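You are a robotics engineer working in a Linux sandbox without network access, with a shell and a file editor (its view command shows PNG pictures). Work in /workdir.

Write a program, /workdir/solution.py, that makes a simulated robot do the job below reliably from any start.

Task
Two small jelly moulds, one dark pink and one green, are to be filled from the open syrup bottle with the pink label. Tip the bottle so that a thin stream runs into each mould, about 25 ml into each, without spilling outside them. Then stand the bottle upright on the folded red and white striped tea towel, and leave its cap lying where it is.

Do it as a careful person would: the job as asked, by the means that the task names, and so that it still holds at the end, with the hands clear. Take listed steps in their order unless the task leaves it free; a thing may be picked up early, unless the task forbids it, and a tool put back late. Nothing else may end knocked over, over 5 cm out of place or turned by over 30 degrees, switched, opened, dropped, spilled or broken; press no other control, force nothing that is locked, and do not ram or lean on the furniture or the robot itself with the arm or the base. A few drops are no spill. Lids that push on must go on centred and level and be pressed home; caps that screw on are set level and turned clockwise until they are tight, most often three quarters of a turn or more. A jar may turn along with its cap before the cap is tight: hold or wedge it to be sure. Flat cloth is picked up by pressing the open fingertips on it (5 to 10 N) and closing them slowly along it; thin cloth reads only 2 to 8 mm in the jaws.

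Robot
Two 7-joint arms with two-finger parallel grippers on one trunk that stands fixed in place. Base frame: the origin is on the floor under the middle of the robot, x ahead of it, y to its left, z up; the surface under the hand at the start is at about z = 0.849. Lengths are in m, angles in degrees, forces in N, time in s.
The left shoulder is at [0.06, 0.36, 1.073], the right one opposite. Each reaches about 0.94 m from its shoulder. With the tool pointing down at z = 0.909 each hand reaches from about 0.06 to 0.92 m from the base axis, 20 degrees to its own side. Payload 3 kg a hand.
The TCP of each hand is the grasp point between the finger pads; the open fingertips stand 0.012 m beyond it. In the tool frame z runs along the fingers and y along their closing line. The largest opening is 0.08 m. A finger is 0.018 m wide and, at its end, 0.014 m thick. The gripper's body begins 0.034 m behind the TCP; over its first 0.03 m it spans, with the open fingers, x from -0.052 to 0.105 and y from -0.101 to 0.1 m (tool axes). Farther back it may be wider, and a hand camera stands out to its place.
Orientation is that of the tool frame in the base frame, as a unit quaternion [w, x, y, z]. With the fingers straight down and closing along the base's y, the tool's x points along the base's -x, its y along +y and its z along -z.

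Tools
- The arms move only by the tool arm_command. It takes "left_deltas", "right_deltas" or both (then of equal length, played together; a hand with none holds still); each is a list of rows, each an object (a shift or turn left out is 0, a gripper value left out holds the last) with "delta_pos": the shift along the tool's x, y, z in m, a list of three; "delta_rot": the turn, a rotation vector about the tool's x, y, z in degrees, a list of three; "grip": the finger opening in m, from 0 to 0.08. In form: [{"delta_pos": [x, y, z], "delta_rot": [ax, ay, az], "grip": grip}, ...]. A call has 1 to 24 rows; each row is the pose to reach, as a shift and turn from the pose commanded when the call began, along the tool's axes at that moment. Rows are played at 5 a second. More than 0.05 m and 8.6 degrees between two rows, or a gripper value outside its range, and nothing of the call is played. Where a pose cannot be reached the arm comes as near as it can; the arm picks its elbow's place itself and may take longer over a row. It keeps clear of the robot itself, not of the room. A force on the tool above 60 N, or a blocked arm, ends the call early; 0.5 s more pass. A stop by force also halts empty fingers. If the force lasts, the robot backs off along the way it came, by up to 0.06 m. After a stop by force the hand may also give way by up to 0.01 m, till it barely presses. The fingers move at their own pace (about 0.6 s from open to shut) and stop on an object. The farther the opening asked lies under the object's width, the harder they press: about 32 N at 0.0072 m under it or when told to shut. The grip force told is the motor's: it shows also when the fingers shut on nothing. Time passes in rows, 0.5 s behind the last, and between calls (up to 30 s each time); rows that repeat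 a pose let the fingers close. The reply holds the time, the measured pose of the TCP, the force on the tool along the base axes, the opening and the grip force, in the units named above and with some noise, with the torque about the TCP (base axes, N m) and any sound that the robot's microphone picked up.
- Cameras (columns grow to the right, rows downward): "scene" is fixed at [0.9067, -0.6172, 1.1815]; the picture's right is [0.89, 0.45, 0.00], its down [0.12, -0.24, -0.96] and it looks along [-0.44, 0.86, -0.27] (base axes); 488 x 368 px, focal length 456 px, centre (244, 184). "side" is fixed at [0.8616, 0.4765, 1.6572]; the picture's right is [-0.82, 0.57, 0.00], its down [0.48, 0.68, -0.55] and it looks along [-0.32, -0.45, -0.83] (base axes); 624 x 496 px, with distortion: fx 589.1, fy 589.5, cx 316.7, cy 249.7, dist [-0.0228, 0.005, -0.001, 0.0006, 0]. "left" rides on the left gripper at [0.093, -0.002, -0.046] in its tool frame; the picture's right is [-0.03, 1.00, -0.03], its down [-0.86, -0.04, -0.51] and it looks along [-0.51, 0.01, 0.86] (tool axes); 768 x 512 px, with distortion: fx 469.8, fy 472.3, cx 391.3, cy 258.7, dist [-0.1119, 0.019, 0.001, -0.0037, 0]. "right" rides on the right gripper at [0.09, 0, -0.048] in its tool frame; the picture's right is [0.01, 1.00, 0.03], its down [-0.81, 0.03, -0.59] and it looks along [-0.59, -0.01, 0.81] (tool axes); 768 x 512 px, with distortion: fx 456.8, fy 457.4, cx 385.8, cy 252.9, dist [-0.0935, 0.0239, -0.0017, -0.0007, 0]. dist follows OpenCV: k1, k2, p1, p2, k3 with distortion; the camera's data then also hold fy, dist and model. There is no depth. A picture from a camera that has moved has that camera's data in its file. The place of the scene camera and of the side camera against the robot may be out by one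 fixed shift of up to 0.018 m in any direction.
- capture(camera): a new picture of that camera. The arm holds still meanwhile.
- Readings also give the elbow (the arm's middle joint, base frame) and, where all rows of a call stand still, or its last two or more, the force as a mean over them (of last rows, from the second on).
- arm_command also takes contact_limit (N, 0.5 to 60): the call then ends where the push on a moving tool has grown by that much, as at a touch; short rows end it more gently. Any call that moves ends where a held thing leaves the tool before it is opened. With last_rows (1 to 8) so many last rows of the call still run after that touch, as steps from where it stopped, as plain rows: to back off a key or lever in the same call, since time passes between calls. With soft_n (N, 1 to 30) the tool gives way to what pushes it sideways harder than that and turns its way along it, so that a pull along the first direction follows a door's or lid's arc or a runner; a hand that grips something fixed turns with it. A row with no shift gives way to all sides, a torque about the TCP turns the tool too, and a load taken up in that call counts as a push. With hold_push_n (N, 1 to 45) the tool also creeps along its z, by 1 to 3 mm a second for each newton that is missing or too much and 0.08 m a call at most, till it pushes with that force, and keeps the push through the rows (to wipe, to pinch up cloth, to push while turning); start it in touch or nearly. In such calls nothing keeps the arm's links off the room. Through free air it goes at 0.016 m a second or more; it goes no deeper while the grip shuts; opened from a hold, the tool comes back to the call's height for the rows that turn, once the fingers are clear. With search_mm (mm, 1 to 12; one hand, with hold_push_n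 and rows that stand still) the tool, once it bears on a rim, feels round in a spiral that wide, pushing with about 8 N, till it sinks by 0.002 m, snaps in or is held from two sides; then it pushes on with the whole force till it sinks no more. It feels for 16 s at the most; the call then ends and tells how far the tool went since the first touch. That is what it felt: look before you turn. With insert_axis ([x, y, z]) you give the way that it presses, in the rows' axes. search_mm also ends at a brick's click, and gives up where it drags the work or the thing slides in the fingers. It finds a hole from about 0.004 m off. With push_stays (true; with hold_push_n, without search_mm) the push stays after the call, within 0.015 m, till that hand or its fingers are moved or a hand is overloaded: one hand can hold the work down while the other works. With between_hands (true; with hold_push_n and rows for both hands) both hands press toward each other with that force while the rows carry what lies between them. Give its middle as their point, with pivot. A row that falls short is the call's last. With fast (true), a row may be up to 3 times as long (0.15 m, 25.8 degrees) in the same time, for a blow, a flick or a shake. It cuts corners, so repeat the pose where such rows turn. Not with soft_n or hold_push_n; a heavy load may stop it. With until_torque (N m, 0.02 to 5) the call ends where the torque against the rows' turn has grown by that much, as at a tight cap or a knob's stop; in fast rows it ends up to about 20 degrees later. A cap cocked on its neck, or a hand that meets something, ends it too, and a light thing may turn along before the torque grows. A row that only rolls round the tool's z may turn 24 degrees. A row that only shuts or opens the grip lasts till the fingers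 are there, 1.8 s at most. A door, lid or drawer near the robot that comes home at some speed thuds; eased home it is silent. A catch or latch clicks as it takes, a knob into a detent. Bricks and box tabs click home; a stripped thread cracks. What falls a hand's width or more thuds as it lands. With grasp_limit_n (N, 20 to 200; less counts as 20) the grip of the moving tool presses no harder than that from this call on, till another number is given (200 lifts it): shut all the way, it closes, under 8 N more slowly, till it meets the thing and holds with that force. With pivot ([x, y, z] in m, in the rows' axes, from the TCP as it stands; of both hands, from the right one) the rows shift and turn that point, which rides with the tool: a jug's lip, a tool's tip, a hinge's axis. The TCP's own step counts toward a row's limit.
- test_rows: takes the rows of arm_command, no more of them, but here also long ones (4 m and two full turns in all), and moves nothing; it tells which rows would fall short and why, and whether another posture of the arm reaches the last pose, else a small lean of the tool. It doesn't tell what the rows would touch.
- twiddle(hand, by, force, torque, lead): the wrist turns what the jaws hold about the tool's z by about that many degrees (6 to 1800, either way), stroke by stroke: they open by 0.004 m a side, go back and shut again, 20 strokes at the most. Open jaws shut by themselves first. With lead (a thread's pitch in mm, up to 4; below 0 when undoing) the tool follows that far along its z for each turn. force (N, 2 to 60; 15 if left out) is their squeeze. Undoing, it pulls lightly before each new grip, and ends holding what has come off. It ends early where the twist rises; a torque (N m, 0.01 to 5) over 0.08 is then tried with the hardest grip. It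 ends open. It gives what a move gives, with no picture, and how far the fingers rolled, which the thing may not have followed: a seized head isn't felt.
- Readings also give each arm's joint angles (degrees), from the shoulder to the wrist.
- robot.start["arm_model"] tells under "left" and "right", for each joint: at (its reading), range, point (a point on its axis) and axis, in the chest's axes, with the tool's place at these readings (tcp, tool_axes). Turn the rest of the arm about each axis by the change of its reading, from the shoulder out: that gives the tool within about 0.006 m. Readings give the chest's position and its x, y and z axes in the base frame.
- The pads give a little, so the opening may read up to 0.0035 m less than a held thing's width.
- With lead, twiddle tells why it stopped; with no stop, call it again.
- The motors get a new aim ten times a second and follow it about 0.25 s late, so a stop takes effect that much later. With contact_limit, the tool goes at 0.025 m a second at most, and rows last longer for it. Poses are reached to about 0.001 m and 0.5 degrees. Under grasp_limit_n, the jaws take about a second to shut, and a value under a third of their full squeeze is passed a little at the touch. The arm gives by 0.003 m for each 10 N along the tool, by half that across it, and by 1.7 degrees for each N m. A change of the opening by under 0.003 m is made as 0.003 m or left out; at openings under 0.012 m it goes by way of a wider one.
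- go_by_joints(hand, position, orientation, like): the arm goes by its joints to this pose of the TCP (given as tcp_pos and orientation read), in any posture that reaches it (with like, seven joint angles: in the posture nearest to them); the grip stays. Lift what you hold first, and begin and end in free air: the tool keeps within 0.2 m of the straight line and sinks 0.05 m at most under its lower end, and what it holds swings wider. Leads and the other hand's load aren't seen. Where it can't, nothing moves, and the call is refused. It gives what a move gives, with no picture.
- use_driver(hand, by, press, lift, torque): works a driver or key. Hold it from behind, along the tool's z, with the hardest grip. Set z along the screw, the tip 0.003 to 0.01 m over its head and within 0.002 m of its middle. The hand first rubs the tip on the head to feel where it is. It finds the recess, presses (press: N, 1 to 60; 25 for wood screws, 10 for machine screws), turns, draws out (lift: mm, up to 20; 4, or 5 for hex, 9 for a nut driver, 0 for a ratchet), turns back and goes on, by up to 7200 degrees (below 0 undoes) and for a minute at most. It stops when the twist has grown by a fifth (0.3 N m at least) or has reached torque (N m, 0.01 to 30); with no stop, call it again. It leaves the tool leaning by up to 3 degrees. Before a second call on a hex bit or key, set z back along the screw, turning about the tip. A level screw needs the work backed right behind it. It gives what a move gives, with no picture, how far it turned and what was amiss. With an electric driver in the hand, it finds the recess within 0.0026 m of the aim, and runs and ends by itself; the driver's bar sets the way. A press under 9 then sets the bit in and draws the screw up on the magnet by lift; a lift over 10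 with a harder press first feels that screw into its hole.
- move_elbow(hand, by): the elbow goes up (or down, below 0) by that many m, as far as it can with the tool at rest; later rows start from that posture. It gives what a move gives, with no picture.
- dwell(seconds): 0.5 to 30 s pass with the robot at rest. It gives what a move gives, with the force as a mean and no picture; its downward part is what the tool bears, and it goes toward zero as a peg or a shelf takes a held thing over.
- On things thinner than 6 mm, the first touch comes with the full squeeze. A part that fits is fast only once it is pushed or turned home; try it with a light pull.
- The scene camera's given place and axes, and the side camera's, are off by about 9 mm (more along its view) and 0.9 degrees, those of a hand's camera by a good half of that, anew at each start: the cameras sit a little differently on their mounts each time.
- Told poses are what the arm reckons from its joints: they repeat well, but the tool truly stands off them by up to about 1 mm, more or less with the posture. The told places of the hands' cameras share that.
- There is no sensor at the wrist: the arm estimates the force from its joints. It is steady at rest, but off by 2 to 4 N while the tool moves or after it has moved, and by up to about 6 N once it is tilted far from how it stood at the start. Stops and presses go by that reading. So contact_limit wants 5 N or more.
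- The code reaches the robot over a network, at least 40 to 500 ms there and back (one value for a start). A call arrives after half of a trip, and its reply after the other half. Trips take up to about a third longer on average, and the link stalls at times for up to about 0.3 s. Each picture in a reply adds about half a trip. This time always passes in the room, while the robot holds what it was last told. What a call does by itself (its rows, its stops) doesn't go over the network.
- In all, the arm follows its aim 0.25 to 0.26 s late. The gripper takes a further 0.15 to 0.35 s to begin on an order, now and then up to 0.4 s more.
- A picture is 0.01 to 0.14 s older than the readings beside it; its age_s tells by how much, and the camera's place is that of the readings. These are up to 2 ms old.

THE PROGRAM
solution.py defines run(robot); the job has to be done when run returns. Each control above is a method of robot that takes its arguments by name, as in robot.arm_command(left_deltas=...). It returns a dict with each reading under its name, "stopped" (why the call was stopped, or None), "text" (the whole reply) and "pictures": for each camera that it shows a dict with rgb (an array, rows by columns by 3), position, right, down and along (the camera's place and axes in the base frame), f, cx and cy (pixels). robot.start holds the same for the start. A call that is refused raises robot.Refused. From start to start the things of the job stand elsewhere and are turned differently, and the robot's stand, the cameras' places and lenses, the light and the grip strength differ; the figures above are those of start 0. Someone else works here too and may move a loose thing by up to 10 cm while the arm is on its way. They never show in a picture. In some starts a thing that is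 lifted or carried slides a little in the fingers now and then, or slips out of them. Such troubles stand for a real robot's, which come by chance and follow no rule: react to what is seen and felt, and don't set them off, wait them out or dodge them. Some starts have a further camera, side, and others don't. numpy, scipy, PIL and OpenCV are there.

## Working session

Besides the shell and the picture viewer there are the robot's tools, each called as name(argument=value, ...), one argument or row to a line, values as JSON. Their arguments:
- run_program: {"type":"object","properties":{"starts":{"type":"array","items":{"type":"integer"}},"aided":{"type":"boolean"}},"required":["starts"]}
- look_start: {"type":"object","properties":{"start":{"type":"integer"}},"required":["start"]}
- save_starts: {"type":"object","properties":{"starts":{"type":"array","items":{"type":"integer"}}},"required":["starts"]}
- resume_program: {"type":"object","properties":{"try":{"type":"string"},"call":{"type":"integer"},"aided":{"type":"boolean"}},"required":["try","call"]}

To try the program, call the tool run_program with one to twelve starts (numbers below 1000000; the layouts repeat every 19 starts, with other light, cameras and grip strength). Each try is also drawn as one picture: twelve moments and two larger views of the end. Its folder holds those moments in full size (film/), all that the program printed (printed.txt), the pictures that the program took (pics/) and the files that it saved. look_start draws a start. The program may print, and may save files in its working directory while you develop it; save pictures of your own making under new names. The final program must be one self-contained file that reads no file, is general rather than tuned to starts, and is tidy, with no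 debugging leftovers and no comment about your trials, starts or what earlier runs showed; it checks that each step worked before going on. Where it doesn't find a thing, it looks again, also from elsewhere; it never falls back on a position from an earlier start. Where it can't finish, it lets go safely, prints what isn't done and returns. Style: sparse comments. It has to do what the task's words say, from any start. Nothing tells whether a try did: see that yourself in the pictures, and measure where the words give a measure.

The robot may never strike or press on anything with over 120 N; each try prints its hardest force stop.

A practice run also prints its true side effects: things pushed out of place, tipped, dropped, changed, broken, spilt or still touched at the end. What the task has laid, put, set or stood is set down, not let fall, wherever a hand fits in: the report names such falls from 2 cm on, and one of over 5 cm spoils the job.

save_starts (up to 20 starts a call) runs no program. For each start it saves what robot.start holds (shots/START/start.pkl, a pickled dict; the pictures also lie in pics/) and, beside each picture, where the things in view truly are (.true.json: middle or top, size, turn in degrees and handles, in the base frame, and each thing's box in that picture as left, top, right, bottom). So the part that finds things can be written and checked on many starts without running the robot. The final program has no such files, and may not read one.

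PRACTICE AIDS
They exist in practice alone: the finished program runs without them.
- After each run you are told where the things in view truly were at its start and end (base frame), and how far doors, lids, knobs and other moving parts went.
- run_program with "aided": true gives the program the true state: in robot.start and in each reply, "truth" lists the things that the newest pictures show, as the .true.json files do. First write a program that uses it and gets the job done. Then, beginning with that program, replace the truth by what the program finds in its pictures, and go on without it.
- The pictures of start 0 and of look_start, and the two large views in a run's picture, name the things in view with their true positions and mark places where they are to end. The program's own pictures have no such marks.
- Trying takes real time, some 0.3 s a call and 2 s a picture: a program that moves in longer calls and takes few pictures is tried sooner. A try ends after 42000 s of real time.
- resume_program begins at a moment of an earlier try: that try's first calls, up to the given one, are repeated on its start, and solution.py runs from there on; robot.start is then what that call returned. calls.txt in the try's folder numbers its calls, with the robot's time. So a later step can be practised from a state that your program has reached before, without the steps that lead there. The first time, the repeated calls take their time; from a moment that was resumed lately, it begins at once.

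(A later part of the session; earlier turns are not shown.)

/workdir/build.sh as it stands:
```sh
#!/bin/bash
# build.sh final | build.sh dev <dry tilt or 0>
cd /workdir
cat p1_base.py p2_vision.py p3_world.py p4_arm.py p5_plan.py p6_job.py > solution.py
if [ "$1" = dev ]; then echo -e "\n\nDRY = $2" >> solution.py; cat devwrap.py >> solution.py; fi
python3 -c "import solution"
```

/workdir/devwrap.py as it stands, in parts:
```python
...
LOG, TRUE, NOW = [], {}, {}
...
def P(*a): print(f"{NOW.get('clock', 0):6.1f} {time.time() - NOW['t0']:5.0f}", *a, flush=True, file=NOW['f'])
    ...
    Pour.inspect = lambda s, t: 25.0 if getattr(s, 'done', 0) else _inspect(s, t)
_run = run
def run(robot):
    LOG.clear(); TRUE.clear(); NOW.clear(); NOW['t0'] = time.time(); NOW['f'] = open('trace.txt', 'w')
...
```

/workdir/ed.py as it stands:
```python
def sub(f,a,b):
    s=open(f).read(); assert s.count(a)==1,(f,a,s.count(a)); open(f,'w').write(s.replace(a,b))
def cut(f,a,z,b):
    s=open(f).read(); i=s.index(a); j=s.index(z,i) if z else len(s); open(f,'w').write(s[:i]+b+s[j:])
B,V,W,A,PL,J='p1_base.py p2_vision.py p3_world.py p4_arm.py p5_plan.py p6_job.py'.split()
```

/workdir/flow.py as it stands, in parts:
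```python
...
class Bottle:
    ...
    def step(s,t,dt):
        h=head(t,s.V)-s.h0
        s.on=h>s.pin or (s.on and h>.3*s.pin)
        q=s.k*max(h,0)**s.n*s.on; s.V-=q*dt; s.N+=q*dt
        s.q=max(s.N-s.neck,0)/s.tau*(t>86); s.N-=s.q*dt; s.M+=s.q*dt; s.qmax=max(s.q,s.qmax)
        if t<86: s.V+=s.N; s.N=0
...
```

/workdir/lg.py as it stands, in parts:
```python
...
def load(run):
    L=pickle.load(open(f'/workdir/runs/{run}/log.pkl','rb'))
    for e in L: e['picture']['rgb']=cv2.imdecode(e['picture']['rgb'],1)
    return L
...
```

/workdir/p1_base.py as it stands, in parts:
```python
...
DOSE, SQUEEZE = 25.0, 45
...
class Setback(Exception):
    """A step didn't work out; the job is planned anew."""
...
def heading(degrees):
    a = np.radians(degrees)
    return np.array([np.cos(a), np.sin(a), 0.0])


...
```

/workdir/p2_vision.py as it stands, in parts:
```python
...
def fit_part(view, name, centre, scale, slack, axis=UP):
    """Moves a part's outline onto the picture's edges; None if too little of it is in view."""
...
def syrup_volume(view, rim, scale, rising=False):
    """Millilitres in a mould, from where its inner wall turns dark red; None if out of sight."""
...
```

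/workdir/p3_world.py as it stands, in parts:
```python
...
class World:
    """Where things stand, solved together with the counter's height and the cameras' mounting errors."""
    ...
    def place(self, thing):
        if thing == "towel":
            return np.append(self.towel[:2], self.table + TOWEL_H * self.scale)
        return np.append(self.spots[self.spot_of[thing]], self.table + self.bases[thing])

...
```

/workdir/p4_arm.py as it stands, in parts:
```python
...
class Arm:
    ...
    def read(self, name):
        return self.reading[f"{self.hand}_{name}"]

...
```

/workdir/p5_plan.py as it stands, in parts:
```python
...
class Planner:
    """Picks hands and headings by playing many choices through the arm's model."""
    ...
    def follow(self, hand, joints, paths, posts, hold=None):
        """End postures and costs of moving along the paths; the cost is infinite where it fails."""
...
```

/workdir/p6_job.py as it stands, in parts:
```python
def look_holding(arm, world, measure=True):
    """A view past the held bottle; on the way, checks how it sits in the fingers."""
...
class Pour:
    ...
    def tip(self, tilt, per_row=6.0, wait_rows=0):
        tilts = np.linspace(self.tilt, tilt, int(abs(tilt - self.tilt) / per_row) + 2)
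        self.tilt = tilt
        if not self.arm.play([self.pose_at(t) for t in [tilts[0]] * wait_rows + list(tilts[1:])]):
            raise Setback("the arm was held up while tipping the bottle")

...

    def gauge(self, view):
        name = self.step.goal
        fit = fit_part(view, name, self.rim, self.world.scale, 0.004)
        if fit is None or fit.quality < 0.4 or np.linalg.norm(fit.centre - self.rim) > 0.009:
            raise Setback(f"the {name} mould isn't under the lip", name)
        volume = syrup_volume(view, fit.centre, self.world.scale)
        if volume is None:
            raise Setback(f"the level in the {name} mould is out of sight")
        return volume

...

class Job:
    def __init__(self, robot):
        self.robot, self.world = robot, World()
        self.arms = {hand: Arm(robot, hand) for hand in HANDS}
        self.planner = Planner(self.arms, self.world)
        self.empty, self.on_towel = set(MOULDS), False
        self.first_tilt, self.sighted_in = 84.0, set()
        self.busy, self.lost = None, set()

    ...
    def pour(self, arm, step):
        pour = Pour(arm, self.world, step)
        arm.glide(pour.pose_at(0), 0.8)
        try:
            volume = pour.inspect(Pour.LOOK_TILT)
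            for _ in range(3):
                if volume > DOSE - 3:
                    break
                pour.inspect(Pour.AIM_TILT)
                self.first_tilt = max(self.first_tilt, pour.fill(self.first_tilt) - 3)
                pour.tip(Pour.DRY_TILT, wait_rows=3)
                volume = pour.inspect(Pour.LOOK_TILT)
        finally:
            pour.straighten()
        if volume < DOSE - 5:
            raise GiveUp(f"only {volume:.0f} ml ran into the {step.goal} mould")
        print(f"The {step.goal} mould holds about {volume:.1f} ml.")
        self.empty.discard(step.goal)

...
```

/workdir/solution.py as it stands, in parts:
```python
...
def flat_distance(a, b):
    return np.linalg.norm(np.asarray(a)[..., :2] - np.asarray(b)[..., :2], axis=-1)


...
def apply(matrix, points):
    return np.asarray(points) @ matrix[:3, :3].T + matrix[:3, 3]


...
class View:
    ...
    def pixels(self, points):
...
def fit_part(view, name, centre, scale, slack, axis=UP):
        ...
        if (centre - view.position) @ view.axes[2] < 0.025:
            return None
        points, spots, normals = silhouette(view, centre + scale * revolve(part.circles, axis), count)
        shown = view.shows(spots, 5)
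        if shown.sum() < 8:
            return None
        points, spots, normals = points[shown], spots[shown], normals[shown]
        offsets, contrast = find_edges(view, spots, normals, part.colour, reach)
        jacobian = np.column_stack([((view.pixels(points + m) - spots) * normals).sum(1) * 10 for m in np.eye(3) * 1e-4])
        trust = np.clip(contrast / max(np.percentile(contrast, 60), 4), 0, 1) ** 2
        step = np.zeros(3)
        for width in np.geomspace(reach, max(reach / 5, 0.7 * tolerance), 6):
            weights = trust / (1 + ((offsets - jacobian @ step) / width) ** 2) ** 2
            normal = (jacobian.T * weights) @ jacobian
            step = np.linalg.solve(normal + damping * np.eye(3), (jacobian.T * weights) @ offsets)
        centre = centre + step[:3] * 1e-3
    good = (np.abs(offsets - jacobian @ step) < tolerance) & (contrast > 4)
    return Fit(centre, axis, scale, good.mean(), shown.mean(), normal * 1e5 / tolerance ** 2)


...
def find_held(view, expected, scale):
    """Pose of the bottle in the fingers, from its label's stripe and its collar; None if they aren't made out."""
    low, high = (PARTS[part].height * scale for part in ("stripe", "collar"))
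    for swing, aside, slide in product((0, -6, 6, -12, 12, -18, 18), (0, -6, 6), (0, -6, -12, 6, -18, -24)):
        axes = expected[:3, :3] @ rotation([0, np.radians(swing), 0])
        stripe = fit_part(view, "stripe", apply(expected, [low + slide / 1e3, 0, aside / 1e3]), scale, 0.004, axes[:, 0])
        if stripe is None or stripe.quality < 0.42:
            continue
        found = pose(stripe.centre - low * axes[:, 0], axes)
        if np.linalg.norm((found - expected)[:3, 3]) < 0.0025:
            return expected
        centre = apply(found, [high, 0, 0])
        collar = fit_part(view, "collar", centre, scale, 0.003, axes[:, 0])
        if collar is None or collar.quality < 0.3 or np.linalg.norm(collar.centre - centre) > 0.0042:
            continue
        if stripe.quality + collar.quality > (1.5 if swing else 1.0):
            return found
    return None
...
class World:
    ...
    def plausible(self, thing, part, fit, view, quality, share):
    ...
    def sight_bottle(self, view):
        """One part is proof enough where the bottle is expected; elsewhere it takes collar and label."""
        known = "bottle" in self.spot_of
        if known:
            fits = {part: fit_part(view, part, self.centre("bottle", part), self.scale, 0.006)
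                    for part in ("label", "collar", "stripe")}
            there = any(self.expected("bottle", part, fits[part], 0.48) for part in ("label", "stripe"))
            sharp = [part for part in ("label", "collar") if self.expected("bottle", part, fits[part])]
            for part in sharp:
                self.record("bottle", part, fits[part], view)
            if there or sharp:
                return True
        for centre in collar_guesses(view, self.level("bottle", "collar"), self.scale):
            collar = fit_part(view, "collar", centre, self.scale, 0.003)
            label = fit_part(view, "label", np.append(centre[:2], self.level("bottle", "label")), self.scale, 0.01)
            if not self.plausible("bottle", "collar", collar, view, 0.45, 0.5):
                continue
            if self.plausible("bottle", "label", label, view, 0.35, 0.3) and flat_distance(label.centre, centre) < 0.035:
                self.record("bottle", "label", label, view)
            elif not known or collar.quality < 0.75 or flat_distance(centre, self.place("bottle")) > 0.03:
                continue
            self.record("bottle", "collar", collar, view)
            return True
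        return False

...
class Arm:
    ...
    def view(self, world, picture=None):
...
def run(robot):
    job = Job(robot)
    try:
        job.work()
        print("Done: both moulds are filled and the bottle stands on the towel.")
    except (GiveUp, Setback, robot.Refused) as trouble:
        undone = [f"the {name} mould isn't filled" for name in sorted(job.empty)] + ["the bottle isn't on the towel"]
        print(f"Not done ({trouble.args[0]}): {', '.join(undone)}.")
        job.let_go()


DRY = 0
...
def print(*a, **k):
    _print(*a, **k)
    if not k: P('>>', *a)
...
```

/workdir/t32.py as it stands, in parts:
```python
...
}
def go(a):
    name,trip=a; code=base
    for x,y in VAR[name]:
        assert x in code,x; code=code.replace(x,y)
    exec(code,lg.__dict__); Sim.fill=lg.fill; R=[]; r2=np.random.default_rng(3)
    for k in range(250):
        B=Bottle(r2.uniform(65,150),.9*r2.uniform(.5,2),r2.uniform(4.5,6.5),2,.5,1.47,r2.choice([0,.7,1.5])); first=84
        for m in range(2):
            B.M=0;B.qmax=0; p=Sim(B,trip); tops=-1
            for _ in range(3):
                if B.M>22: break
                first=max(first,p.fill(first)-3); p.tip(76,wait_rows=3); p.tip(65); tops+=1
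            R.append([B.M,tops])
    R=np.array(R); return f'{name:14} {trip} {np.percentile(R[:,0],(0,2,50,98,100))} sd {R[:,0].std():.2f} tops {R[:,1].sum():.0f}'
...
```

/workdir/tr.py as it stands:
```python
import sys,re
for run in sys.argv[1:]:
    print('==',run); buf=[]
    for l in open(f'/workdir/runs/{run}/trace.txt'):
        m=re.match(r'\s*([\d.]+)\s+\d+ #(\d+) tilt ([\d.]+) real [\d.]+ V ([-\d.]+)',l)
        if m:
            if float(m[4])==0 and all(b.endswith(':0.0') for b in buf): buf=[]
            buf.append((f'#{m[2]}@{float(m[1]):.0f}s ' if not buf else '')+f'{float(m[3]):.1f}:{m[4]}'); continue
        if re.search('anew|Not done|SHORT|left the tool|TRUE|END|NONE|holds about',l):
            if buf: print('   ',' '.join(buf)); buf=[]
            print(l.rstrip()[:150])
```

```bash
cd /workdir && python3 - <<'EOF'
s=open('t32.py').read()
a=s.index("VAR={"); b=s.index("def go(a)")
s=s[:a]+'''BL=('            else:\\n','XX')
def blend(w): return ("-1.5, 1.5)\\n", f"-1.5, 1.5)\\n            flow = {1-w}*flow+{w}*self.STREAM\\n")
def floor(w): return ("-1.5, 1.5)\\n", f"-1.5, 1.5)\\n            flow = max(flow,{1-w}*flow+{w}*self.STREAM)\\n")
W=('- 1.5, times, volumes)) / 1.5','- 2, times, volumes)) / 2')
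M=("            self.tip(self.DRY_TILT","            self.tilt += 0.5*more*np.clip(missing/max(flow*cycle,2),0,1)\\n            self.tip(self.DRY_TILT")
M1=(M[0],M[1].replace('0.5*','1.0*'))
H=('max(flow * cycle, 2.0)','max(1.2 * flow * cycle, 2.0)')
VAR={'base':[],'bl.4':[blend(.4)],'fl.5':[floor(.5)],'fl.5W':[floor(.5),W],'fl.5WM':[floor(.5),W,M],'fl.5WM1':[floor(.5),W,M1],'bl.4WM1':[blend(.4),W,M1],'bl.4WM1H':[blend(.4),W,M1,H],'fl.5WM1H':[floor(.5),W,M1,H]}
'''+s[b:]
open('t32.py','w').write(s)
EOF
python3 t32.py
```

```text
base           0.04 [22.7 23.2 25.5 27.5 28.1] sd 0.98 tops 0
bl.4           0.04 [23.4 23.7 25.5 27.3 28. ] sd 0.83 tops 0
fl.5           0.04 [22.6 23.4 25.5 27.3 28.7] sd 0.94 tops 1
fl.5W          0.04 [22.4 23.4 25.5 27.1 27.7] sd 0.88 tops 0
fl.5WM         0.04 [23.  23.7 25.5 27.  27.6] sd 0.81 tops 0
fl.5WM1        0.04 [22.5 23.8 25.5 27.2 27.6] sd 0.84 tops 0
bl.4WM1        0.04 [23.  23.9 25.5 27.2 28.4] sd 0.83 tops 0
bl.4WM1H       0.04 [22.1 23.7 25.5 26.9 27.7] sd 0.83 tops 0
fl.5WM1H       0.04 [22.7 23.3 25.4 27.1 28.4] sd 0.91 tops 1
base           0.2 [22.1 22.5 25.3 28.5 30.6] sd 1.40 tops 17
bl.4           0.2 [22.  22.9 25.2 27.9 29.6] sd 1.20 tops 4
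fl.5           0.2 [22.  22.5 25.1 27.7 31.7] sd 1.27 tops 16
fl.5W          0.2 [22.1 22.4 25.  27.6 29.1] sd 1.15 tops 15
fl.5WM         0.2 [21.9 22.9 25.1 27.6 30.3] sd 1.24 tops 14
fl.5WM1        0.2 [21.  22.7 25.2 27.8 33.4] sd 1.29 tops 16
bl.4WM1        0.2 [22.3 23.  25.3 27.9 30.7] sd 1.16 tops 3
bl.4WM1H       0.2 [22.  22.4 25.  27.6 31.5] sd 1.30 tops 11
fl.5WM1H       0.2 [22.  22.5 24.9 28.1 33.3] sd 1.37 tops 38
base           0.35 [22.  22.4 24.8 30.6 32.9] sd 1.93 tops 56
bl.4           0.35 [22.  22.5 24.6 28.  32.7] sd 1.54 tops 22
fl.5           0.35 [21.4 22.2 24.6 29.9 33.2] sd 1.67 tops 46
fl.5W          0.35 [22.1 22.4 24.5 29.1 33.3] sd 1.63 tops 34
fl.5WM         0.35 [21.5 22.1 24.6 28.6 33.9] sd 1.63 tops 38
fl.5WM1        0.35 [22.  22.3 24.4 28.6 33.2] sd 1.53 tops 29
bl.4WM1        0.35 [21.9 22.4 24.6 27.7 32.9] sd 1.43 tops 16
bl.4WM1H       0.35 [22.  22.2 24.3 29.5 33.4] sd 1.60 tops 41
fl.5WM1H       0.35 [21.8 22.3 24.4 30.1 32.9] sd 1.75 tops 64
base           0.5 [22.  22.2 24.8 30.3 35.2] sd 1.85 tops 48
bl.4           0.5 [21.7 22.3 24.5 29.6 33.1] sd 1.74 tops 53
fl.5           0.5 [20.4 22.2 24.4 30.5 34.5] sd 1.90 tops 79
fl.5W          0.5 [21.1 22.4 24.4 29.9 32.9] sd 1.75 tops 67
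fl.5WM         0.5 [22.  22.1 24.5 30.1 33.7] sd 1.80 tops 65
fl.5WM1        0.5 [22.  22.3 24.5 31.1 32.9] sd 1.95 tops 70
bl.4WM1        0.5 [21.8 22.3 24.5 29.6 34.2] sd 1.68 tops 49
bl.4WM1H       0.5 [21.6 22.1 24.4 30.9 35.2] sd 2.11 tops 94
fl.5WM1H       0.5 [18.1 22.2 24.2 30.4 34.6] sd 2.14 tops 120
```

```bash
cd /workdir && python3 - <<'EOF'
from ed import *
cut(J,"    def gauge(self, view):","class Job:",'''    def gauge(self, view, rising=False):
        name = self.step.goal
        fit = fit_part(view, name, self.rim, self.world.scale, 0.004)
        if fit is None or fit.quality < 0.4 or np.linalg.norm(fit.centre - self.rim) > 0.009:
            raise Setback(f"the {name} mould isn't under the lip", name)
        volume = syrup_volume(view, fit.centre, self.world.scale, rising)
        if volume is None:
            raise Setback(f"the level in the {name} mould is out of sight")
        return volume

    def fill(self, first_tilt):
        """Feeds a thin stream till the dose is reached; gives the last tilt at which nothing ran yet."""
        self.tip(first_tilt, per_row=3.0)
        times, volumes, onset = [], [], first_tilt
        while self.tilt < self.LAST_TILT and len(times) < 120:
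            times.append(self.arm.reading["clock"])
            volume = self.gauge(look_holding(self.arm, self.world, measure=False), rising=volumes[:1] == [0])
            volumes.append(max([volume] + volumes[-1:]))
            cycle = np.median(np.diff(times[-6:])) if len(times) > 1 else 1.0
            running = np.array(volumes) > volumes[0] + 1.5
            more, flow = 0.5 * min(cycle, 1.5), 0.0
            if running[-1]:
                flow = (volumes[-1] - np.interp(times[-1] - 1.7, times, volumes)) / 1.7
                flow = flow if running[-2] else max(flow, self.STREAM)
                ml_per_degree = np.interp(self.tilt, (94, 100, 106), (10, 6, 3))
                more = np.clip((2 * self.STREAM - flow) * min(cycle, 1.5) / ml_per_degree, -1.5, 1.5)
                flow += 0.4 * (self.STREAM - flow)
            else:
                onset = self.tilt
            # The stream goes on while the picture arrives and the arm begins to follow.
            missing = DOSE - volumes[-1] - 0.42 * flow * cycle
            if missing < max(flow * cycle, 2.0):
                self.tip(self.DRY_TILT, 7.0, round(5 * np.clip(missing / max(flow, 1.0), 0, 2.5)))
                break
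            self.tip(self.tilt + more)
        return onset


''')
sub(J,"if volume > DOSE - 3:","if volume > DOSE - 3.5:")
s=open('t32.py').read()
a=s.index("BL=("); b=s.index("def go(a)")
s=s[:a]+"VAR={'base':[]}\n"+s[b:].replace('B.M>22','B.M>21.5')
open('t32.py','w').write(s)
EOF
grep -n "class Job" p6_job.py; python3 t32.py
```

```text
85:class Job:
base           0.04 [23.1 23.9 25.6 27.1 27.7] sd 0.79 tops 0
base           0.2 [21.6 22.8 25.4 27.5 28.2] sd 1.17 tops 0
base           0.35 [21.5 22.6 24.9 27.7 32.3] sd 1.38 tops 1
base           0.5 [21.5 22.1 24.9 28.6 33.7] sd 1.57 tops 18
```

```bash
cd /workdir && python3 - <<'EOF'
s=open('devwrap.py').read()
s=s.replace("_run = run\n",'''if DRY == 67:
    _next, _notice = Planner.next_step, World.notice
    def jolt_next(p, empty):
        step = _next(p, empty); w = p.world; thing = step.goal or 'bottle'; done = NOW.setdefault('jolted', set())
        if thing in done or thing == 'counter' or (thing == 'bottle' and step.hand not in NOW['job'].sighted_in): return step
        done.add(thing); rng = np.random.default_rng(int(w.table * 1e6) + len(done))
        for _ in range(8):
            d = heading(rng.uniform(0, 360)) * rng.uniform(0.03, 0.1); keep = (w.towel, dict(w.spot_of))
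            if thing == 'towel': w.towel = w.towel + d
            else: at = w.place(thing) + d; w.spot_of[thing] = len(w.spots); w.spots = np.vstack([w.spots, at[:2]])
            try: new = _next(p, empty)
            except GiveUp: new = None
            if new and new[:3] == step[:3]:
                P('JOLT', thing, d * 1000); NOW['blind'] = thing == 'bottle' and rng.random() < 0.7
                return new
            w.towel, w.spot_of = keep
        return step
    def jolt_notice(w, view, things, *a, **k):
        if NOW.pop('blind', 0): return set(things)
        return _notice(w, view, things, *a, **k)
    Planner.next_step, World.notice = jolt_next, jolt_notice
_run = run
''')
open('devwrap.py','w').write(s)
EOF
sed -i "s/anew|Not done/JOLT|anew|Not done/" tr.py
./build.sh dev 67
```

```text
(no output)
```

run_program(
  starts=[38,39,40,42,44,47,49,53,54,55],
  aided=true,
)

```text
start 38: the program ran to its end; ended at 184 s after 84 calls; force stops 0; side effects: none; picture: runs/017_start38/film.png
truly, at the start (base frame, m): table rose syrup bottle middle [0.65, 0.25, 0.941], turned -55.0 degrees; pink jelly mould middle [0.747, 0.237, 0.863], turned 60.0 degrees; green jelly mould middle [0.563, 0.198, 0.863], turned 0.0 degrees; folded tea towel middle [0.725, -0.144, 0.857]; lid middle [0.705, 0.321, 0.857], turned -153.0 degrees
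truly, at the end (base frame, m): table rose syrup bottle middle [0.725, -0.144, 0.951], turned -145.0 degrees; pink jelly mould middle [0.747, 0.237, 0.863], turned 60.0 degrees; green jelly mould middle [0.563, 0.198, 0.863], turned 0.0 degrees; folded tea towel middle [0.725, -0.144, 0.857]
truly, parts that move: sink window first slat turns from 0 (shut) to 70 (open) degrees: 60 at the start, 60 to 60 on the way, 60 at the end; sink window second slat turns from 0 (shut) to 70 (open) degrees: 60 at the start, 60 to 60 on the way, 60 at the end
Planning anew: the bottle isn't where it was.
Planning anew: the green mould isn't where it was.
The green mould holds about 25.0 ml.
Planning anew: the pink mould has moved.
The pink mould holds about 25.0 ml.
Planning anew: the towel isn't where it was.
Done: both moulds are filled and the bottle stands on the towel.

start 39: the program ran to its end; ended at 161 s after 77 calls; force stops 0; side effects: none; picture: runs/017_start39/film.png
truly, at the start (base frame, m): table rose syrup bottle middle [0.721, 0.488, 0.965], turned 15.0 degrees; pink jelly mould middle [0.865, 0.228, 0.885], turned 85.0 degrees; green jelly mould middle [0.601, -0.095, 0.885], turned 90.0 degrees; folded tea towel middle [0.826, -0.037, 0.879]
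truly, at the end (base frame, m): table rose syrup bottle middle [0.825, -0.038, 0.975], turned -11.0 degrees; pink jelly mould middle [0.865, 0.228, 0.885], turned 85.0 degrees; green jelly mould middle [0.601, -0.095, 0.885], turned 90.0 degrees; folded tea towel middle [0.826, -0.038, 0.879]
truly, parts that move: sink window first slat turns from 0 (shut) to 70 (open) degrees: 60 at the start, 60 to 60 on the way, 60 at the end; sink window second slat turns from 0 (shut) to 70 (open) degrees: 60 at the start, 60 to 60 on the way, 60 at the end; sink window third slat turns from 0 (shut) to 70 (open) degrees: 60 at the start, 60 to 60 on the way, 60 at the end
Planning anew: the bottle isn't where it was.
Planning anew: the green mould isn't where it was.
The green mould holds about 25.0 ml.
Planning anew: the pink mould has moved.
The pink mould holds about 25.0 ml.
Planning anew: the towel isn't where it was.
Done: both moulds are filled and the bottle stands on the towel.

start 40: the program ran to its end; ended at 149 s after 79 calls; force stops 0; side effects: none; picture: runs/017_start40/film.png
truly, at the start (base frame, m): table rose syrup bottle middle [0.577, 0.408, 0.988], turned 62.0 degrees; pink jelly mould middle [0.584, 0.169, 0.906], turned 175.0 degrees; green jelly mould middle [0.579, 0.272, 0.906], turned 132.0 degrees; folded tea towel middle [0.834, 0.331, 0.9]
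truly, at the end (base frame, m): table rose syrup bottle middle [0.832, 0.332, 0.998], turned 47.0 degrees; pink jelly mould middle [0.584, 0.169, 0.906], turned 175.0 degrees; green jelly mould middle [0.579, 0.272, 0.906], turned 132.0 degrees; folded tea towel middle [0.834, 0.331, 0.899]
Planning anew: the bottle isn't where it was.
Planning anew: the green mould isn't where it was.
The green mould holds about 25.0 ml.
Planning anew: the pink mould has moved.
The pink mould holds about 25.0 ml.
Planning anew: the towel isn't where it was.
Done: both moulds are filled and the bottle stands on the towel.

start 42: the program ran to its end; ended at 258 s after 100 calls; force stops 0; side effects: none; picture: runs/017_start42/film.png
truly, at the start (base frame, m): table rose syrup bottle middle [0.638, 0.118, 0.944], turned -26.0 degrees; pink jelly mould middle [0.503, -0.053, 0.865], turned -53.0 degrees; green jelly mould middle [0.51, -0.299, 0.865], turned -75.0 degrees; folded tea towel middle [0.858, -0.056, 0.86]; lid middle [0.832, 0.135, 0.86], turned 126.0 degrees
truly, at the end (base frame, m): table rose syrup bottle middle [0.858, -0.057, 0.954], turned -72.0 degrees; pink jelly mould middle [0.503, -0.053, 0.865], turned -53.0 degrees; green jelly mould middle [0.51, -0.299, 0.865], turned -75.0 degrees; folded tea towel middle [0.858, -0.056, 0.859]
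truly, parts that move: sink window first slat turns from 0 (shut) to 70 (open) degrees: 60 at the start, 60 to 60 on the way, 60 at the end; sink window second slat turns from 0 (shut) to 70 (open) degrees: 60 at the start, 60 to 60 on the way, 60 at the end; sink window third slat turns from 0 (shut) to 70 (open) degrees: 60 at the start, 60 to 60 on the way, 60 at the end; sink window fourth slat turns from 0 (shut) to 70 (open) degrees: 60 at the start, 60 to 60 on the way, 60 at the end; sink window fifth slat turns from 0 (shut) to 70 (open) degrees: 60 at the start, 60 to 60 on the way, 60 at the end
Planning anew: the bottle isn't where it was.
Planning anew: the pink mould has moved.
The pink mould holds about 25.0 ml.
Planning anew: the green mould has moved.
The green mould holds about 25.0 ml.
Planning anew: the towel isn't where it was.
Done: both moulds are filled and the bottle stands on the towel.

start 44: the program ran to its end; ended at 183 s after 104 calls; force stops 0; side effects: none; picture: runs/017_start44/film.png
truly, at the start (base frame, m): table rose syrup bottle middle [0.503, 0.52, 0.968], turned -19.0 degrees; pink jelly mould middle [0.498, 0.718, 0.887], turned 174.0 degrees; green jelly mould middle [0.492, 0.33, 0.887], turned 42.0 degrees; folded tea towel middle [0.818, 0.584, 0.882]
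truly, at the end (base frame, m): table rose syrup bottle middle [0.821, 0.581, 0.977], turned -50.0 degrees; pink jelly mould middle [0.498, 0.718, 0.887], turned 174.0 degrees; green jelly mould middle [0.492, 0.33, 0.887], turned 42.0 degrees; folded tea towel middle [0.82, 0.583, 0.881]
truly, parts that move: sink window third slat turns from 0 (shut) to 70 (open) degrees: 60 at the start, 60 to 60 on the way, 60 at the end; sink window second slat turns from 0 (shut) to 70 (open) degrees: 60 at the start, 60 to 60 on the way, 60 at the end; sink window fourth slat turns from 0 (shut) to 70 (open) degrees: 60 at the start, 60 to 60 on the way, 60 at the end; sink window first slat turns from 0 (shut) to 70 (open) degrees: 60 at the start, 60 to 60 on the way, 60 at the end; sink window fifth slat turns from 0 (shut) to 70 (open) degrees: 60 at the start, 60 to 60 on the way, 60 at the end; sink window lever turns from -35 (shut) to 35 (open) degrees: 25 at the start, 25 to 25 on the way, 25 at the end; swivel spout turns from -5 (shut) to 80 (open) degrees: 0 at the start, 0 to 0 on the way, 0 at the end
Planning anew: the bottle isn't where it was.
Planning anew: the green mould isn't where it was.
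The green mould holds about 25.0 ml.
Planning anew: the pink mould isn't where it was.
The pink mould holds about 25.0 ml.
Planning anew: the towel isn't where it was.
Done: both moulds are filled and the bottle stands on the towel.

start 47: the program ran to its end; ended at 299 s after 119 calls; force stops 0; side effects: none; picture: runs/017_start47/film.png
truly, at the start (base frame, m): table rose syrup bottle middle [0.574, 0.243, 0.959], turned -27.0 degrees; pink jelly mould middle [0.581, -0.054, 0.879], turned -10.0 degrees; green jelly mould middle [0.794, -0.241, 0.879], turned 141.0 degrees; folded tea towel middle [0.943, 0.078, 0.873]; lid middle [0.827, 0.243, 0.873], turned -180.0 degrees
truly, at the end (base frame, m): table rose syrup bottle middle [0.935, 0.083, 0.968], turned -45.0 degrees; pink jelly mould middle [0.581, -0.054, 0.879], turned -10.0 degrees; green jelly mould middle [0.794, -0.241, 0.879], turned 141.0 degrees; folded tea towel middle [0.944, 0.078, 0.872]
truly, parts that move: sink window lever turns from -35 (shut) to 35 (open) degrees: 25 at the start, 25 to 25 on the way, 25 at the end; swivel spout turns from -5 (shut) to 80 (open) degrees: 0 at the start, 0 to 0 on the way, 0 at the end; sink window second slat turns from 0 (shut) to 70 (open) degrees: 60 at the start, 60 to 60 on the way, 60 at the end; sink window first slat turns from 0 (shut) to 70 (open) degrees: 60 at the start, 60 to 60 on the way, 60 at the end; sink window third slat turns from 0 (shut) to 70 (open) degrees: 60 at the start, 60 to 60 on the way, 60 at the end
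Planning anew: the bottle isn't where it was.
Planning anew: the bottle slipped.
The pink mould holds about 25.0 ml.
Planning anew: the green mould has moved.
The green mould holds about 25.0 ml.
Planning anew: the towel isn't where it was.
Done: both moulds are filled and the bottle stands on the towel.

start 49: the program ran to its end; ended at 167 s after 83 calls; force stops 0; side effects: none; picture: runs/017_start49/film.png
truly, at the start (base frame, m): table rose syrup bottle middle [0.773, -0.063, 0.953], turned 37.0 degrees; pink jelly mould middle [0.66, -0.182, 0.872], turned -35.0 degrees; green jelly mould middle [0.66, -0.053, 0.872], turned -172.0 degrees; folded tea towel middle [0.846, -0.317, 0.867]; lid middle [0.762, 0.15, 0.867], turned -125.0 degrees
truly, at the end (base frame, m): table rose syrup bottle middle [0.846, -0.316, 0.963], turned 7.0 degrees; pink jelly mould middle [0.66, -0.182, 0.872], turned -35.0 degrees; green jelly mould middle [0.66, -0.053, 0.872], turned -172.0 degrees; folded tea towel middle [0.846, -0.317, 0.866]
truly, parts that move: sink window second slat turns from 0 (shut) to 70 (open) degrees: 60 at the start, 60 to 60 on the way, 60 at the end; sink window first slat turns from 0 (shut) to 70 (open) degrees: 60 at the start, 60 to 60 on the way, 60 at the end; sink window third slat turns from 0 (shut) to 70 (open) degrees: 60 at the start, 60 to 60 on the way, 60 at the end
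Planning anew: the bottle isn't where it was.
Planning anew: the green mould isn't where it was.
The green mould holds about 25.0 ml.
Planning anew: the pink mould isn't where it was.
The pink mould holds about 25.0 ml.
Planning anew: the towel isn't where it was.
Done: both moulds are filled and the bottle stands on the towel.

start 53: the program ran to its end; ended at 203 s after 81 calls; force stops 0; side effects: none; picture: runs/017_start53/film.png
truly, at the start (base frame, m): table rose syrup bottle middle [0.755, 0.299, 0.949], turned -24.0 degrees; pink jelly mould middle [0.686, 0.15, 0.87], turned 123.0 degrees; green jelly mould middle [0.527, -0.164, 0.87], turned 3.0 degrees; folded tea towel middle [0.903, 0.011, 0.864]
truly, at the end (base frame, m): table rose syrup bottle middle [0.901, 0.012, 0.958], turned -84.0 degrees; pink jelly mould middle [0.686, 0.15, 0.87], turned 123.0 degrees; green jelly mould middle [0.527, -0.164, 0.87], turned 3.0 degrees; folded tea towel middle [0.903, 0.011, 0.864]
truly, parts that move: sink window first slat turns from 0 (shut) to 70 (open) degrees: 60 at the start, 60 to 60 on the way, 60 at the end; sink window second slat turns from 0 (shut) to 70 (open) degrees: 60 at the start, 60 to 60 on the way, 60 at the end; sink window third slat turns from 0 (shut) to 70 (open) degrees: 60 at the start, 60 to 60 on the way, 60 at the end; sink window fourth slat turns from 0 (shut) to 70 (open) degrees: 60 at the start, 60 to 60 on the way, 60 at the end
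Planning anew: the bottle isn't where it was.
Planning anew: the pink mould has moved.
The pink mould holds about 25.0 ml.
Planning anew: the green mould isn't where it was.
The green mould holds about 25.0 ml.
Planning anew: the towel isn't where it was.
Done: both moulds are filled and the bottle stands on the towel.

start 54: the program ran to its end; ended at 159 s after 78 calls; force stops 0; side effects: none; picture: runs/017_start54/film.png
truly, at the start (base frame, m): table rose syrup bottle middle [0.578, 0.44, 0.983], turned -78.0 degrees; pink jelly mould middle [0.549, 0.265, 0.901], turned -7.0 degrees; green jelly mould middle [0.685, -0.191, 0.901], turned -25.0 degrees; folded tea towel middle [0.732, 0.176, 0.895]; lid middle [0.717, 0.435, 0.895], turned -123.0 degrees
truly, at the end (base frame, m): table rose syrup bottle middle [0.731, 0.175, 0.993], turned 177.0 degrees; pink jelly mould middle [0.549, 0.265, 0.901], turned -7.0 degrees; green jelly mould middle [0.685, -0.191, 0.901], turned -25.0 degrees; folded tea towel middle [0.732, 0.176, 0.895]
Planning anew: the bottle isn't where it was.
Planning anew: the pink mould has moved.
The pink mould holds about 25.0 ml.
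Planning anew: the green mould isn't where it was.
The green mould holds about 25.0 ml.
Planning anew: the towel isn't where it was.
Done: both moulds are filled and the bottle stands on the towel.

start 55: the program ran to its end; ended at 205 s after 92 calls; force stops 0; side effects: none; picture: runs/017_start55/film.png
truly, at the start (base frame, m): table rose syrup bottle middle [0.655, 0.181, 0.938], turned 51.0 degrees; pink jelly mould middle [0.603, -0.041, 0.86], turned -18.0 degrees; green jelly mould middle [0.524, -0.296, 0.86], turned -159.0 degrees; folded tea towel middle [0.851, -0.293, 0.854]; lid middle [0.848, 0.063, 0.854], turned -152.0 degrees
truly, at the end (base frame, m): table rose syrup bottle middle [0.849, -0.294, 0.947], turned 21.0 degrees; pink jelly mould middle [0.603, -0.041, 0.86], turned -18.0 degrees; green jelly mould middle [0.524, -0.296, 0.86], turned -159.0 degrees; folded tea towel middle [0.851, -0.293, 0.854]
truly, parts that move: sink window first slat turns from 0 (shut) to 70 (open) degrees: 60 at the start, 60 to 60 on the way, 60 at the end; sink window second slat turns from 0 (shut) to 70 (open) degrees: 60 at the start, 60 to 60 on the way, 60 at the end; sink window third slat turns from 0 (shut) to 70 (open) degrees: 60 at the start, 60 to 60 on the way, 60 at the end; sink window fourth slat turns from 0 (shut) to 70 (open) degrees: 60 at the start, 60 to 60 on the way, 60 at the end
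Planning anew: the bottle isn't where it was.
Planning anew: the green mould isn't where it was.
The green mould holds about 25.0 ml.
Planning anew: the pink mould isn't where it was.
The pink mould holds about 25.0 ml.
Planning anew: the towel isn't where it was.
Done: both moulds are filled and the bottle stands on the towel.
```

```bash
cd /workdir && python3 tr.py 017_start{38,39,40,42,44,47,49,53,54,55} | grep -E "==|END|TRUE|SHORT|NONE|slipped|left the tool"; grep -n -B8 -A22 "slipped" runs/017_start47/trace.txt | cut -c1-170
```

```text
== 017_start38
 183.6   327 END tilt 0
== 017_start39
 161.1   299 END tilt 0
== 017_start40
 148.6   279 END tilt 0
== 017_start42
 257.9   440 END tilt 0
== 017_start44
 182.5   352 END tilt 1
== 017_start47
  92.2   136 >> Planning anew: the bottle slipped.
 299.0   660 END tilt 1
== 017_start49
 166.6   298 END tilt 1
== 017_start53
 202.3   349 END tilt 0
== 017_start54
 158.7   304 END tilt 0
== 017_start55
 204.8   374 END tilt 0
15-  50.3    75 #5 r bottle[ 1.3 -2.5] z0.9 s1.000 n4 [ 0.5 -3.7  3.5  7.6 -9.9 -6.5]
16-  50.3    75 >> Planning anew: the bottle isn't where it was.
17-  65.9    95 #6 r bottle[-0.1  0.3] -pink -green -towel z-0.9 s1.003 n4 [ 0.4 -4.4  5.   7.  -9.7 -6.7]
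18-  72.2   105 STEP call 22 pick right None 90 None
19-  79.8   116 #7 r bottle[-0.1  0.3] -pink -green z-0.9 s1.003 n4 [  0.4  -4.5   5.    7.5 -10.   -6.6]
20-  82.5   120 #8 r bottle[-0.1  0.2] z-0.9 s1.003 n4 [  0.2  -4.7   5.1   8.1 -10.4  -6.6]
21-  85.1   125 #9 r bottle[-0.1  0.1] z-0.8 s1.002 n4 [ -0.2  -5.1   5.3   9.5 -11.5  -6.8]
22-  89.8   131 grip 0.0557 23.3 z 0.1078 [0.9, -2.2, 1.6] foot None
23:  92.2   136 >> Planning anew: the bottle slipped.
24-  94.5   141 grip 0.0797 0.0 z 0.1078 [2.3, -1.4, 3.0] foot None
25- 111.8   189 #10 r bottle[0.2 0.4] -pink -green -towel z-0.8 s1.002 n6 [ -0.2  -5.1   5.4   9.6 -11.5  -6.8]
26- 118.2   205 STEP call 39 pick right None 90 None
27- 126.6   229 #11 r bottle[0.1 0.2] -pink -green z-0.8 s1.002 n6 [ -0.2  -5.1   5.3   9.6 -11.6  -6.8]
28- 129.2   237 #12 r bottle[0.1 0.1] z-0.9 s1.002 n6 [ -0.2  -5.2   5.4   9.6 -11.7  -6.9]
29- 131.8   245 #13 r bottle[0.1 0.1] z-0.9 s1.002 n6 [ -0.4  -5.3   5.5  10.1 -12.1  -6.9]
30- 136.8   257 grip 0.0557 23.3 z 0.1078 [1.2, -1.9, 0.5] foot None
31- 138.7   263 #14 held [0. 0. 0.] [ 0. -0.] 0.0557
32- 138.7   263 STEP call 50 pour right pink 105 35
33- 138.7   264 STEP call 50 pour right green 60 35
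34- 138.7   265 STEP call 50 pour right green 60 35
35- 138.7   266 STEP call 50 pour right green 60 35
36- 138.7   267 STEP call 50 pour right green 60 35
37- 138.7   267 STEP call 50 pour right green 60 35
38- 138.7   268 STEP call 50 pour right green 60 35
39- 138.7   269 STEP call 50 pour right green 60 35
40- 138.7   270 STEP call 50 pour right green 60 35
41- 153.0   301 #15 held [-2.4  0.4 -1.3] [0. 0.] 0.0554
42- 153.0   301 #15 r pink[0.  0.2] z-0.9 s1.002 n14 [ -0.5  -5.3   5.5  10.  -12.7  -7. ]
43- 153.0   301 #15 tilt 50.00 real 49.83 V 0.0
44- 155.1   306 #16 held [-2.4  0.4 -1.3] [-0. -0.] 0.0554
45- 155.1   306 #16 r pink[0.  0.3] z-0.9 s1.002 n14 [ -0.5  -5.3   5.5   9.9 -12.8  -7. ]
```

View /workdir/runs/017_start47/film.png

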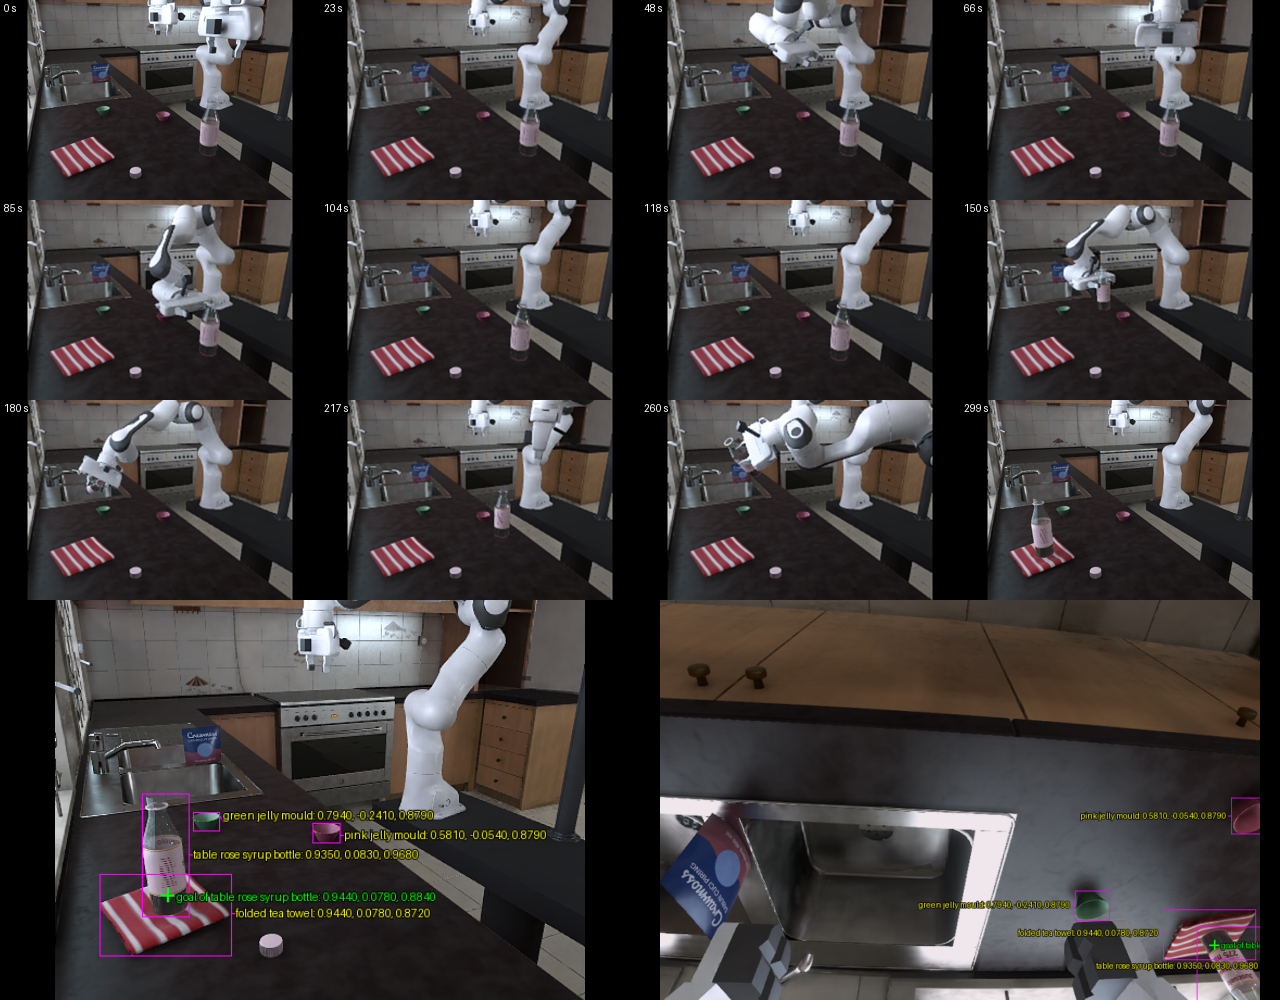

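```bash
cd /workdir && python3 - <<'EOF'
from ed import *
sub(J,"""    except (GiveUp, Setback, robot.Refused) as trouble:""","""    except Exception as trouble:""")
sub(J,"({trouble.args[0]}): ","({trouble}): ")
sub(V,"centre = centre + step[:3] * 1e-3","centre = centre + step * 1e-3")
EOF
./build.sh final; wc -l solution.py; awk 'length>120{print FILENAME": "FNR": "length}' solution.py
python3 -m pyflakes solution.py 2>&1 | head
python3 - <<'EOF'
import re,collections,ast
s=open('/workdir/solution.py').read(); c=collections.Counter(re.findall(r'[A-Za-z_]\w*',s)); t=ast.parse(s); names=set()
for n in ast.walk(t):
    if isinstance(n,(ast.FunctionDef,ast.ClassDef)): names.add(n.name)
    if isinstance(n,ast.Name) and isinstance(n.ctx,ast.Store): names.add(n.id)
    if isinstance(n,ast.Attribute) and isinstance(n.ctx,ast.Store): names.add(n.attr)
    if isinstance(n,ast.alias): names.add(n.asname or n.name)
print('once:',[n for n in names if c[n]==1])
for f in ast.walk(t):
    if isinstance(f,ast.FunctionDef):
        st={n.id for n in ast.walk(f) if isinstance(n,ast.Name) and isinstance(n.ctx,ast.Store)}|{a.arg for a in f.args.args}
        ld={n.id for n in ast.walk(f) if isinstance(n,ast.Name) and isinstance(n.ctx,ast.Load)}
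        if st-ld-{'_','self'}: print(f.name,st-ld)
EOF
grep -n "#" solution.py; grep -nE "truth|open\(|pickle|DRY =" solution.py; grep -n -B3 -E "^(def sample|Sighting|class Chain|Step =|def look_holding)" solution.py | head -30
```

```text
1231 solution.py
solution.py: 275: 121
solution.py: 409: 121
solution.py: 531: 121
python3.13: No module named pyflakes
once: []
19:# Nominal shapes as (radius, height) circles; the true scale is measured at run time.
34:TOWEL_R, TOWEL_H = 0.08, 0.010  # its height under the bottle's weight
36:# The robot's hull: gripper balls as (x, y, z, radius), forearm balls as (back, aside, radius).
46:HEADROOM = 0.69  # kept free under wall cupboards, above the counter
47:# Places to search from, as (ahead, outward, outward yaw) from a hand's home.
397:    # Syrup that hasn't settled beads off the wall: its edge is deep red and lies a little below its level.
659:        # Grip just high enough for the camera to see the mould under the lip.
662:        self.hold = None  # the bottle's pose in the tool frame while it is held
798:            strain[np.linalg.norm(turns, axis=1) > 2.95] = np.inf  # a half turn might go either way round
953:    STREAM = 2.5  # ml a second
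1014:            # The stream goes on while the picture arrives and the arm begins to follow.
1139:            # Views from two sides show how this hand's camera sits on its mount.
210-        return np.stack([x, y, np.full_like(x, z)], -1)
211-
212-
213:def sample(image, pixels):
--
419-        if stripe.quality + collar.quality > (1.5 if swing else 1.0):
420-            return found
421-    return None
422:Sighting = namedtuple("Sighting", "camera position axes offset weight height base spot")
--
595-        return spots[:4]
596-
597-
598:class Chain:
--
718-        return view
719-
720-
721:Step = namedtuple("Step", "kind hand goal azimuth option")
--
936-        return chosen
937-
938-
939:def look_holding(arm, world, measure=True):
```

```bash
cd /workdir && python3 - <<'EOF'
from ed import *
sub(V,"jacobian = np.column_stack([((view.pixels(points + m) - spots) * normals).sum(1) * 10 for m in np.eye(3) * 1e-4])",
      "jacobian = 10 * ((view.pixels(points + 1e-4 * np.eye(3)[:, None]) - spots) * normals).sum(2).T")
sub(V,"""        stripe = fit_part(view, "stripe", apply(expected, [low + slide / 1e3, 0, aside / 1e3]), scale, 0.004, axes[:, 0])
""","""        guess = apply(expected, [low + slide / 1e3, 0, aside / 1e3])
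        stripe = fit_part(view, "stripe", guess, scale, 0.004, axes[:, 0])
""")
sub(W,"""            if self.plausible("bottle", "label", label, view, 0.35, 0.3) and flat_distance(label.centre, centre) < 0.035:
""","""            labelled = self.plausible("bottle", "label", label, view, 0.35, 0.3)
            if labelled and flat_distance(label.centre, centre) < 0.035:
""")
s=open(V).read().rstrip('\n')+'\n\n\n'; open(V,'w').write(s)
EOF
./build.sh final; wc -l solution.py; awk 'length>120{print FILENAME": "FNR": "length}' solution.py; tail -12 solution.py
python3 - <<'EOF'
import os; os.chdir('/workdir')
from gz import *
L=load('016_start67'); print([round(gauge(L[i])[0],1) for i in (31,32,50)])
EOF
cp solution.py final_v1.py
```

```text
1235 solution.py
                    break


def run(robot):
    job = Job(robot)
    try:
        job.work()
        print("Done: both moulds are filled and the bottle stands on the towel.")
    except Exception as trouble:
        undone = [f"the {name} mould isn't filled" for name in sorted(job.empty)] + ["the bottle isn't on the towel"]
        print(f"Not done ({trouble}): {', '.join(undone)}.")
        job.let_go()
[np.float64(21.6), np.float64(24.8), np.float64(29.4)]
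```

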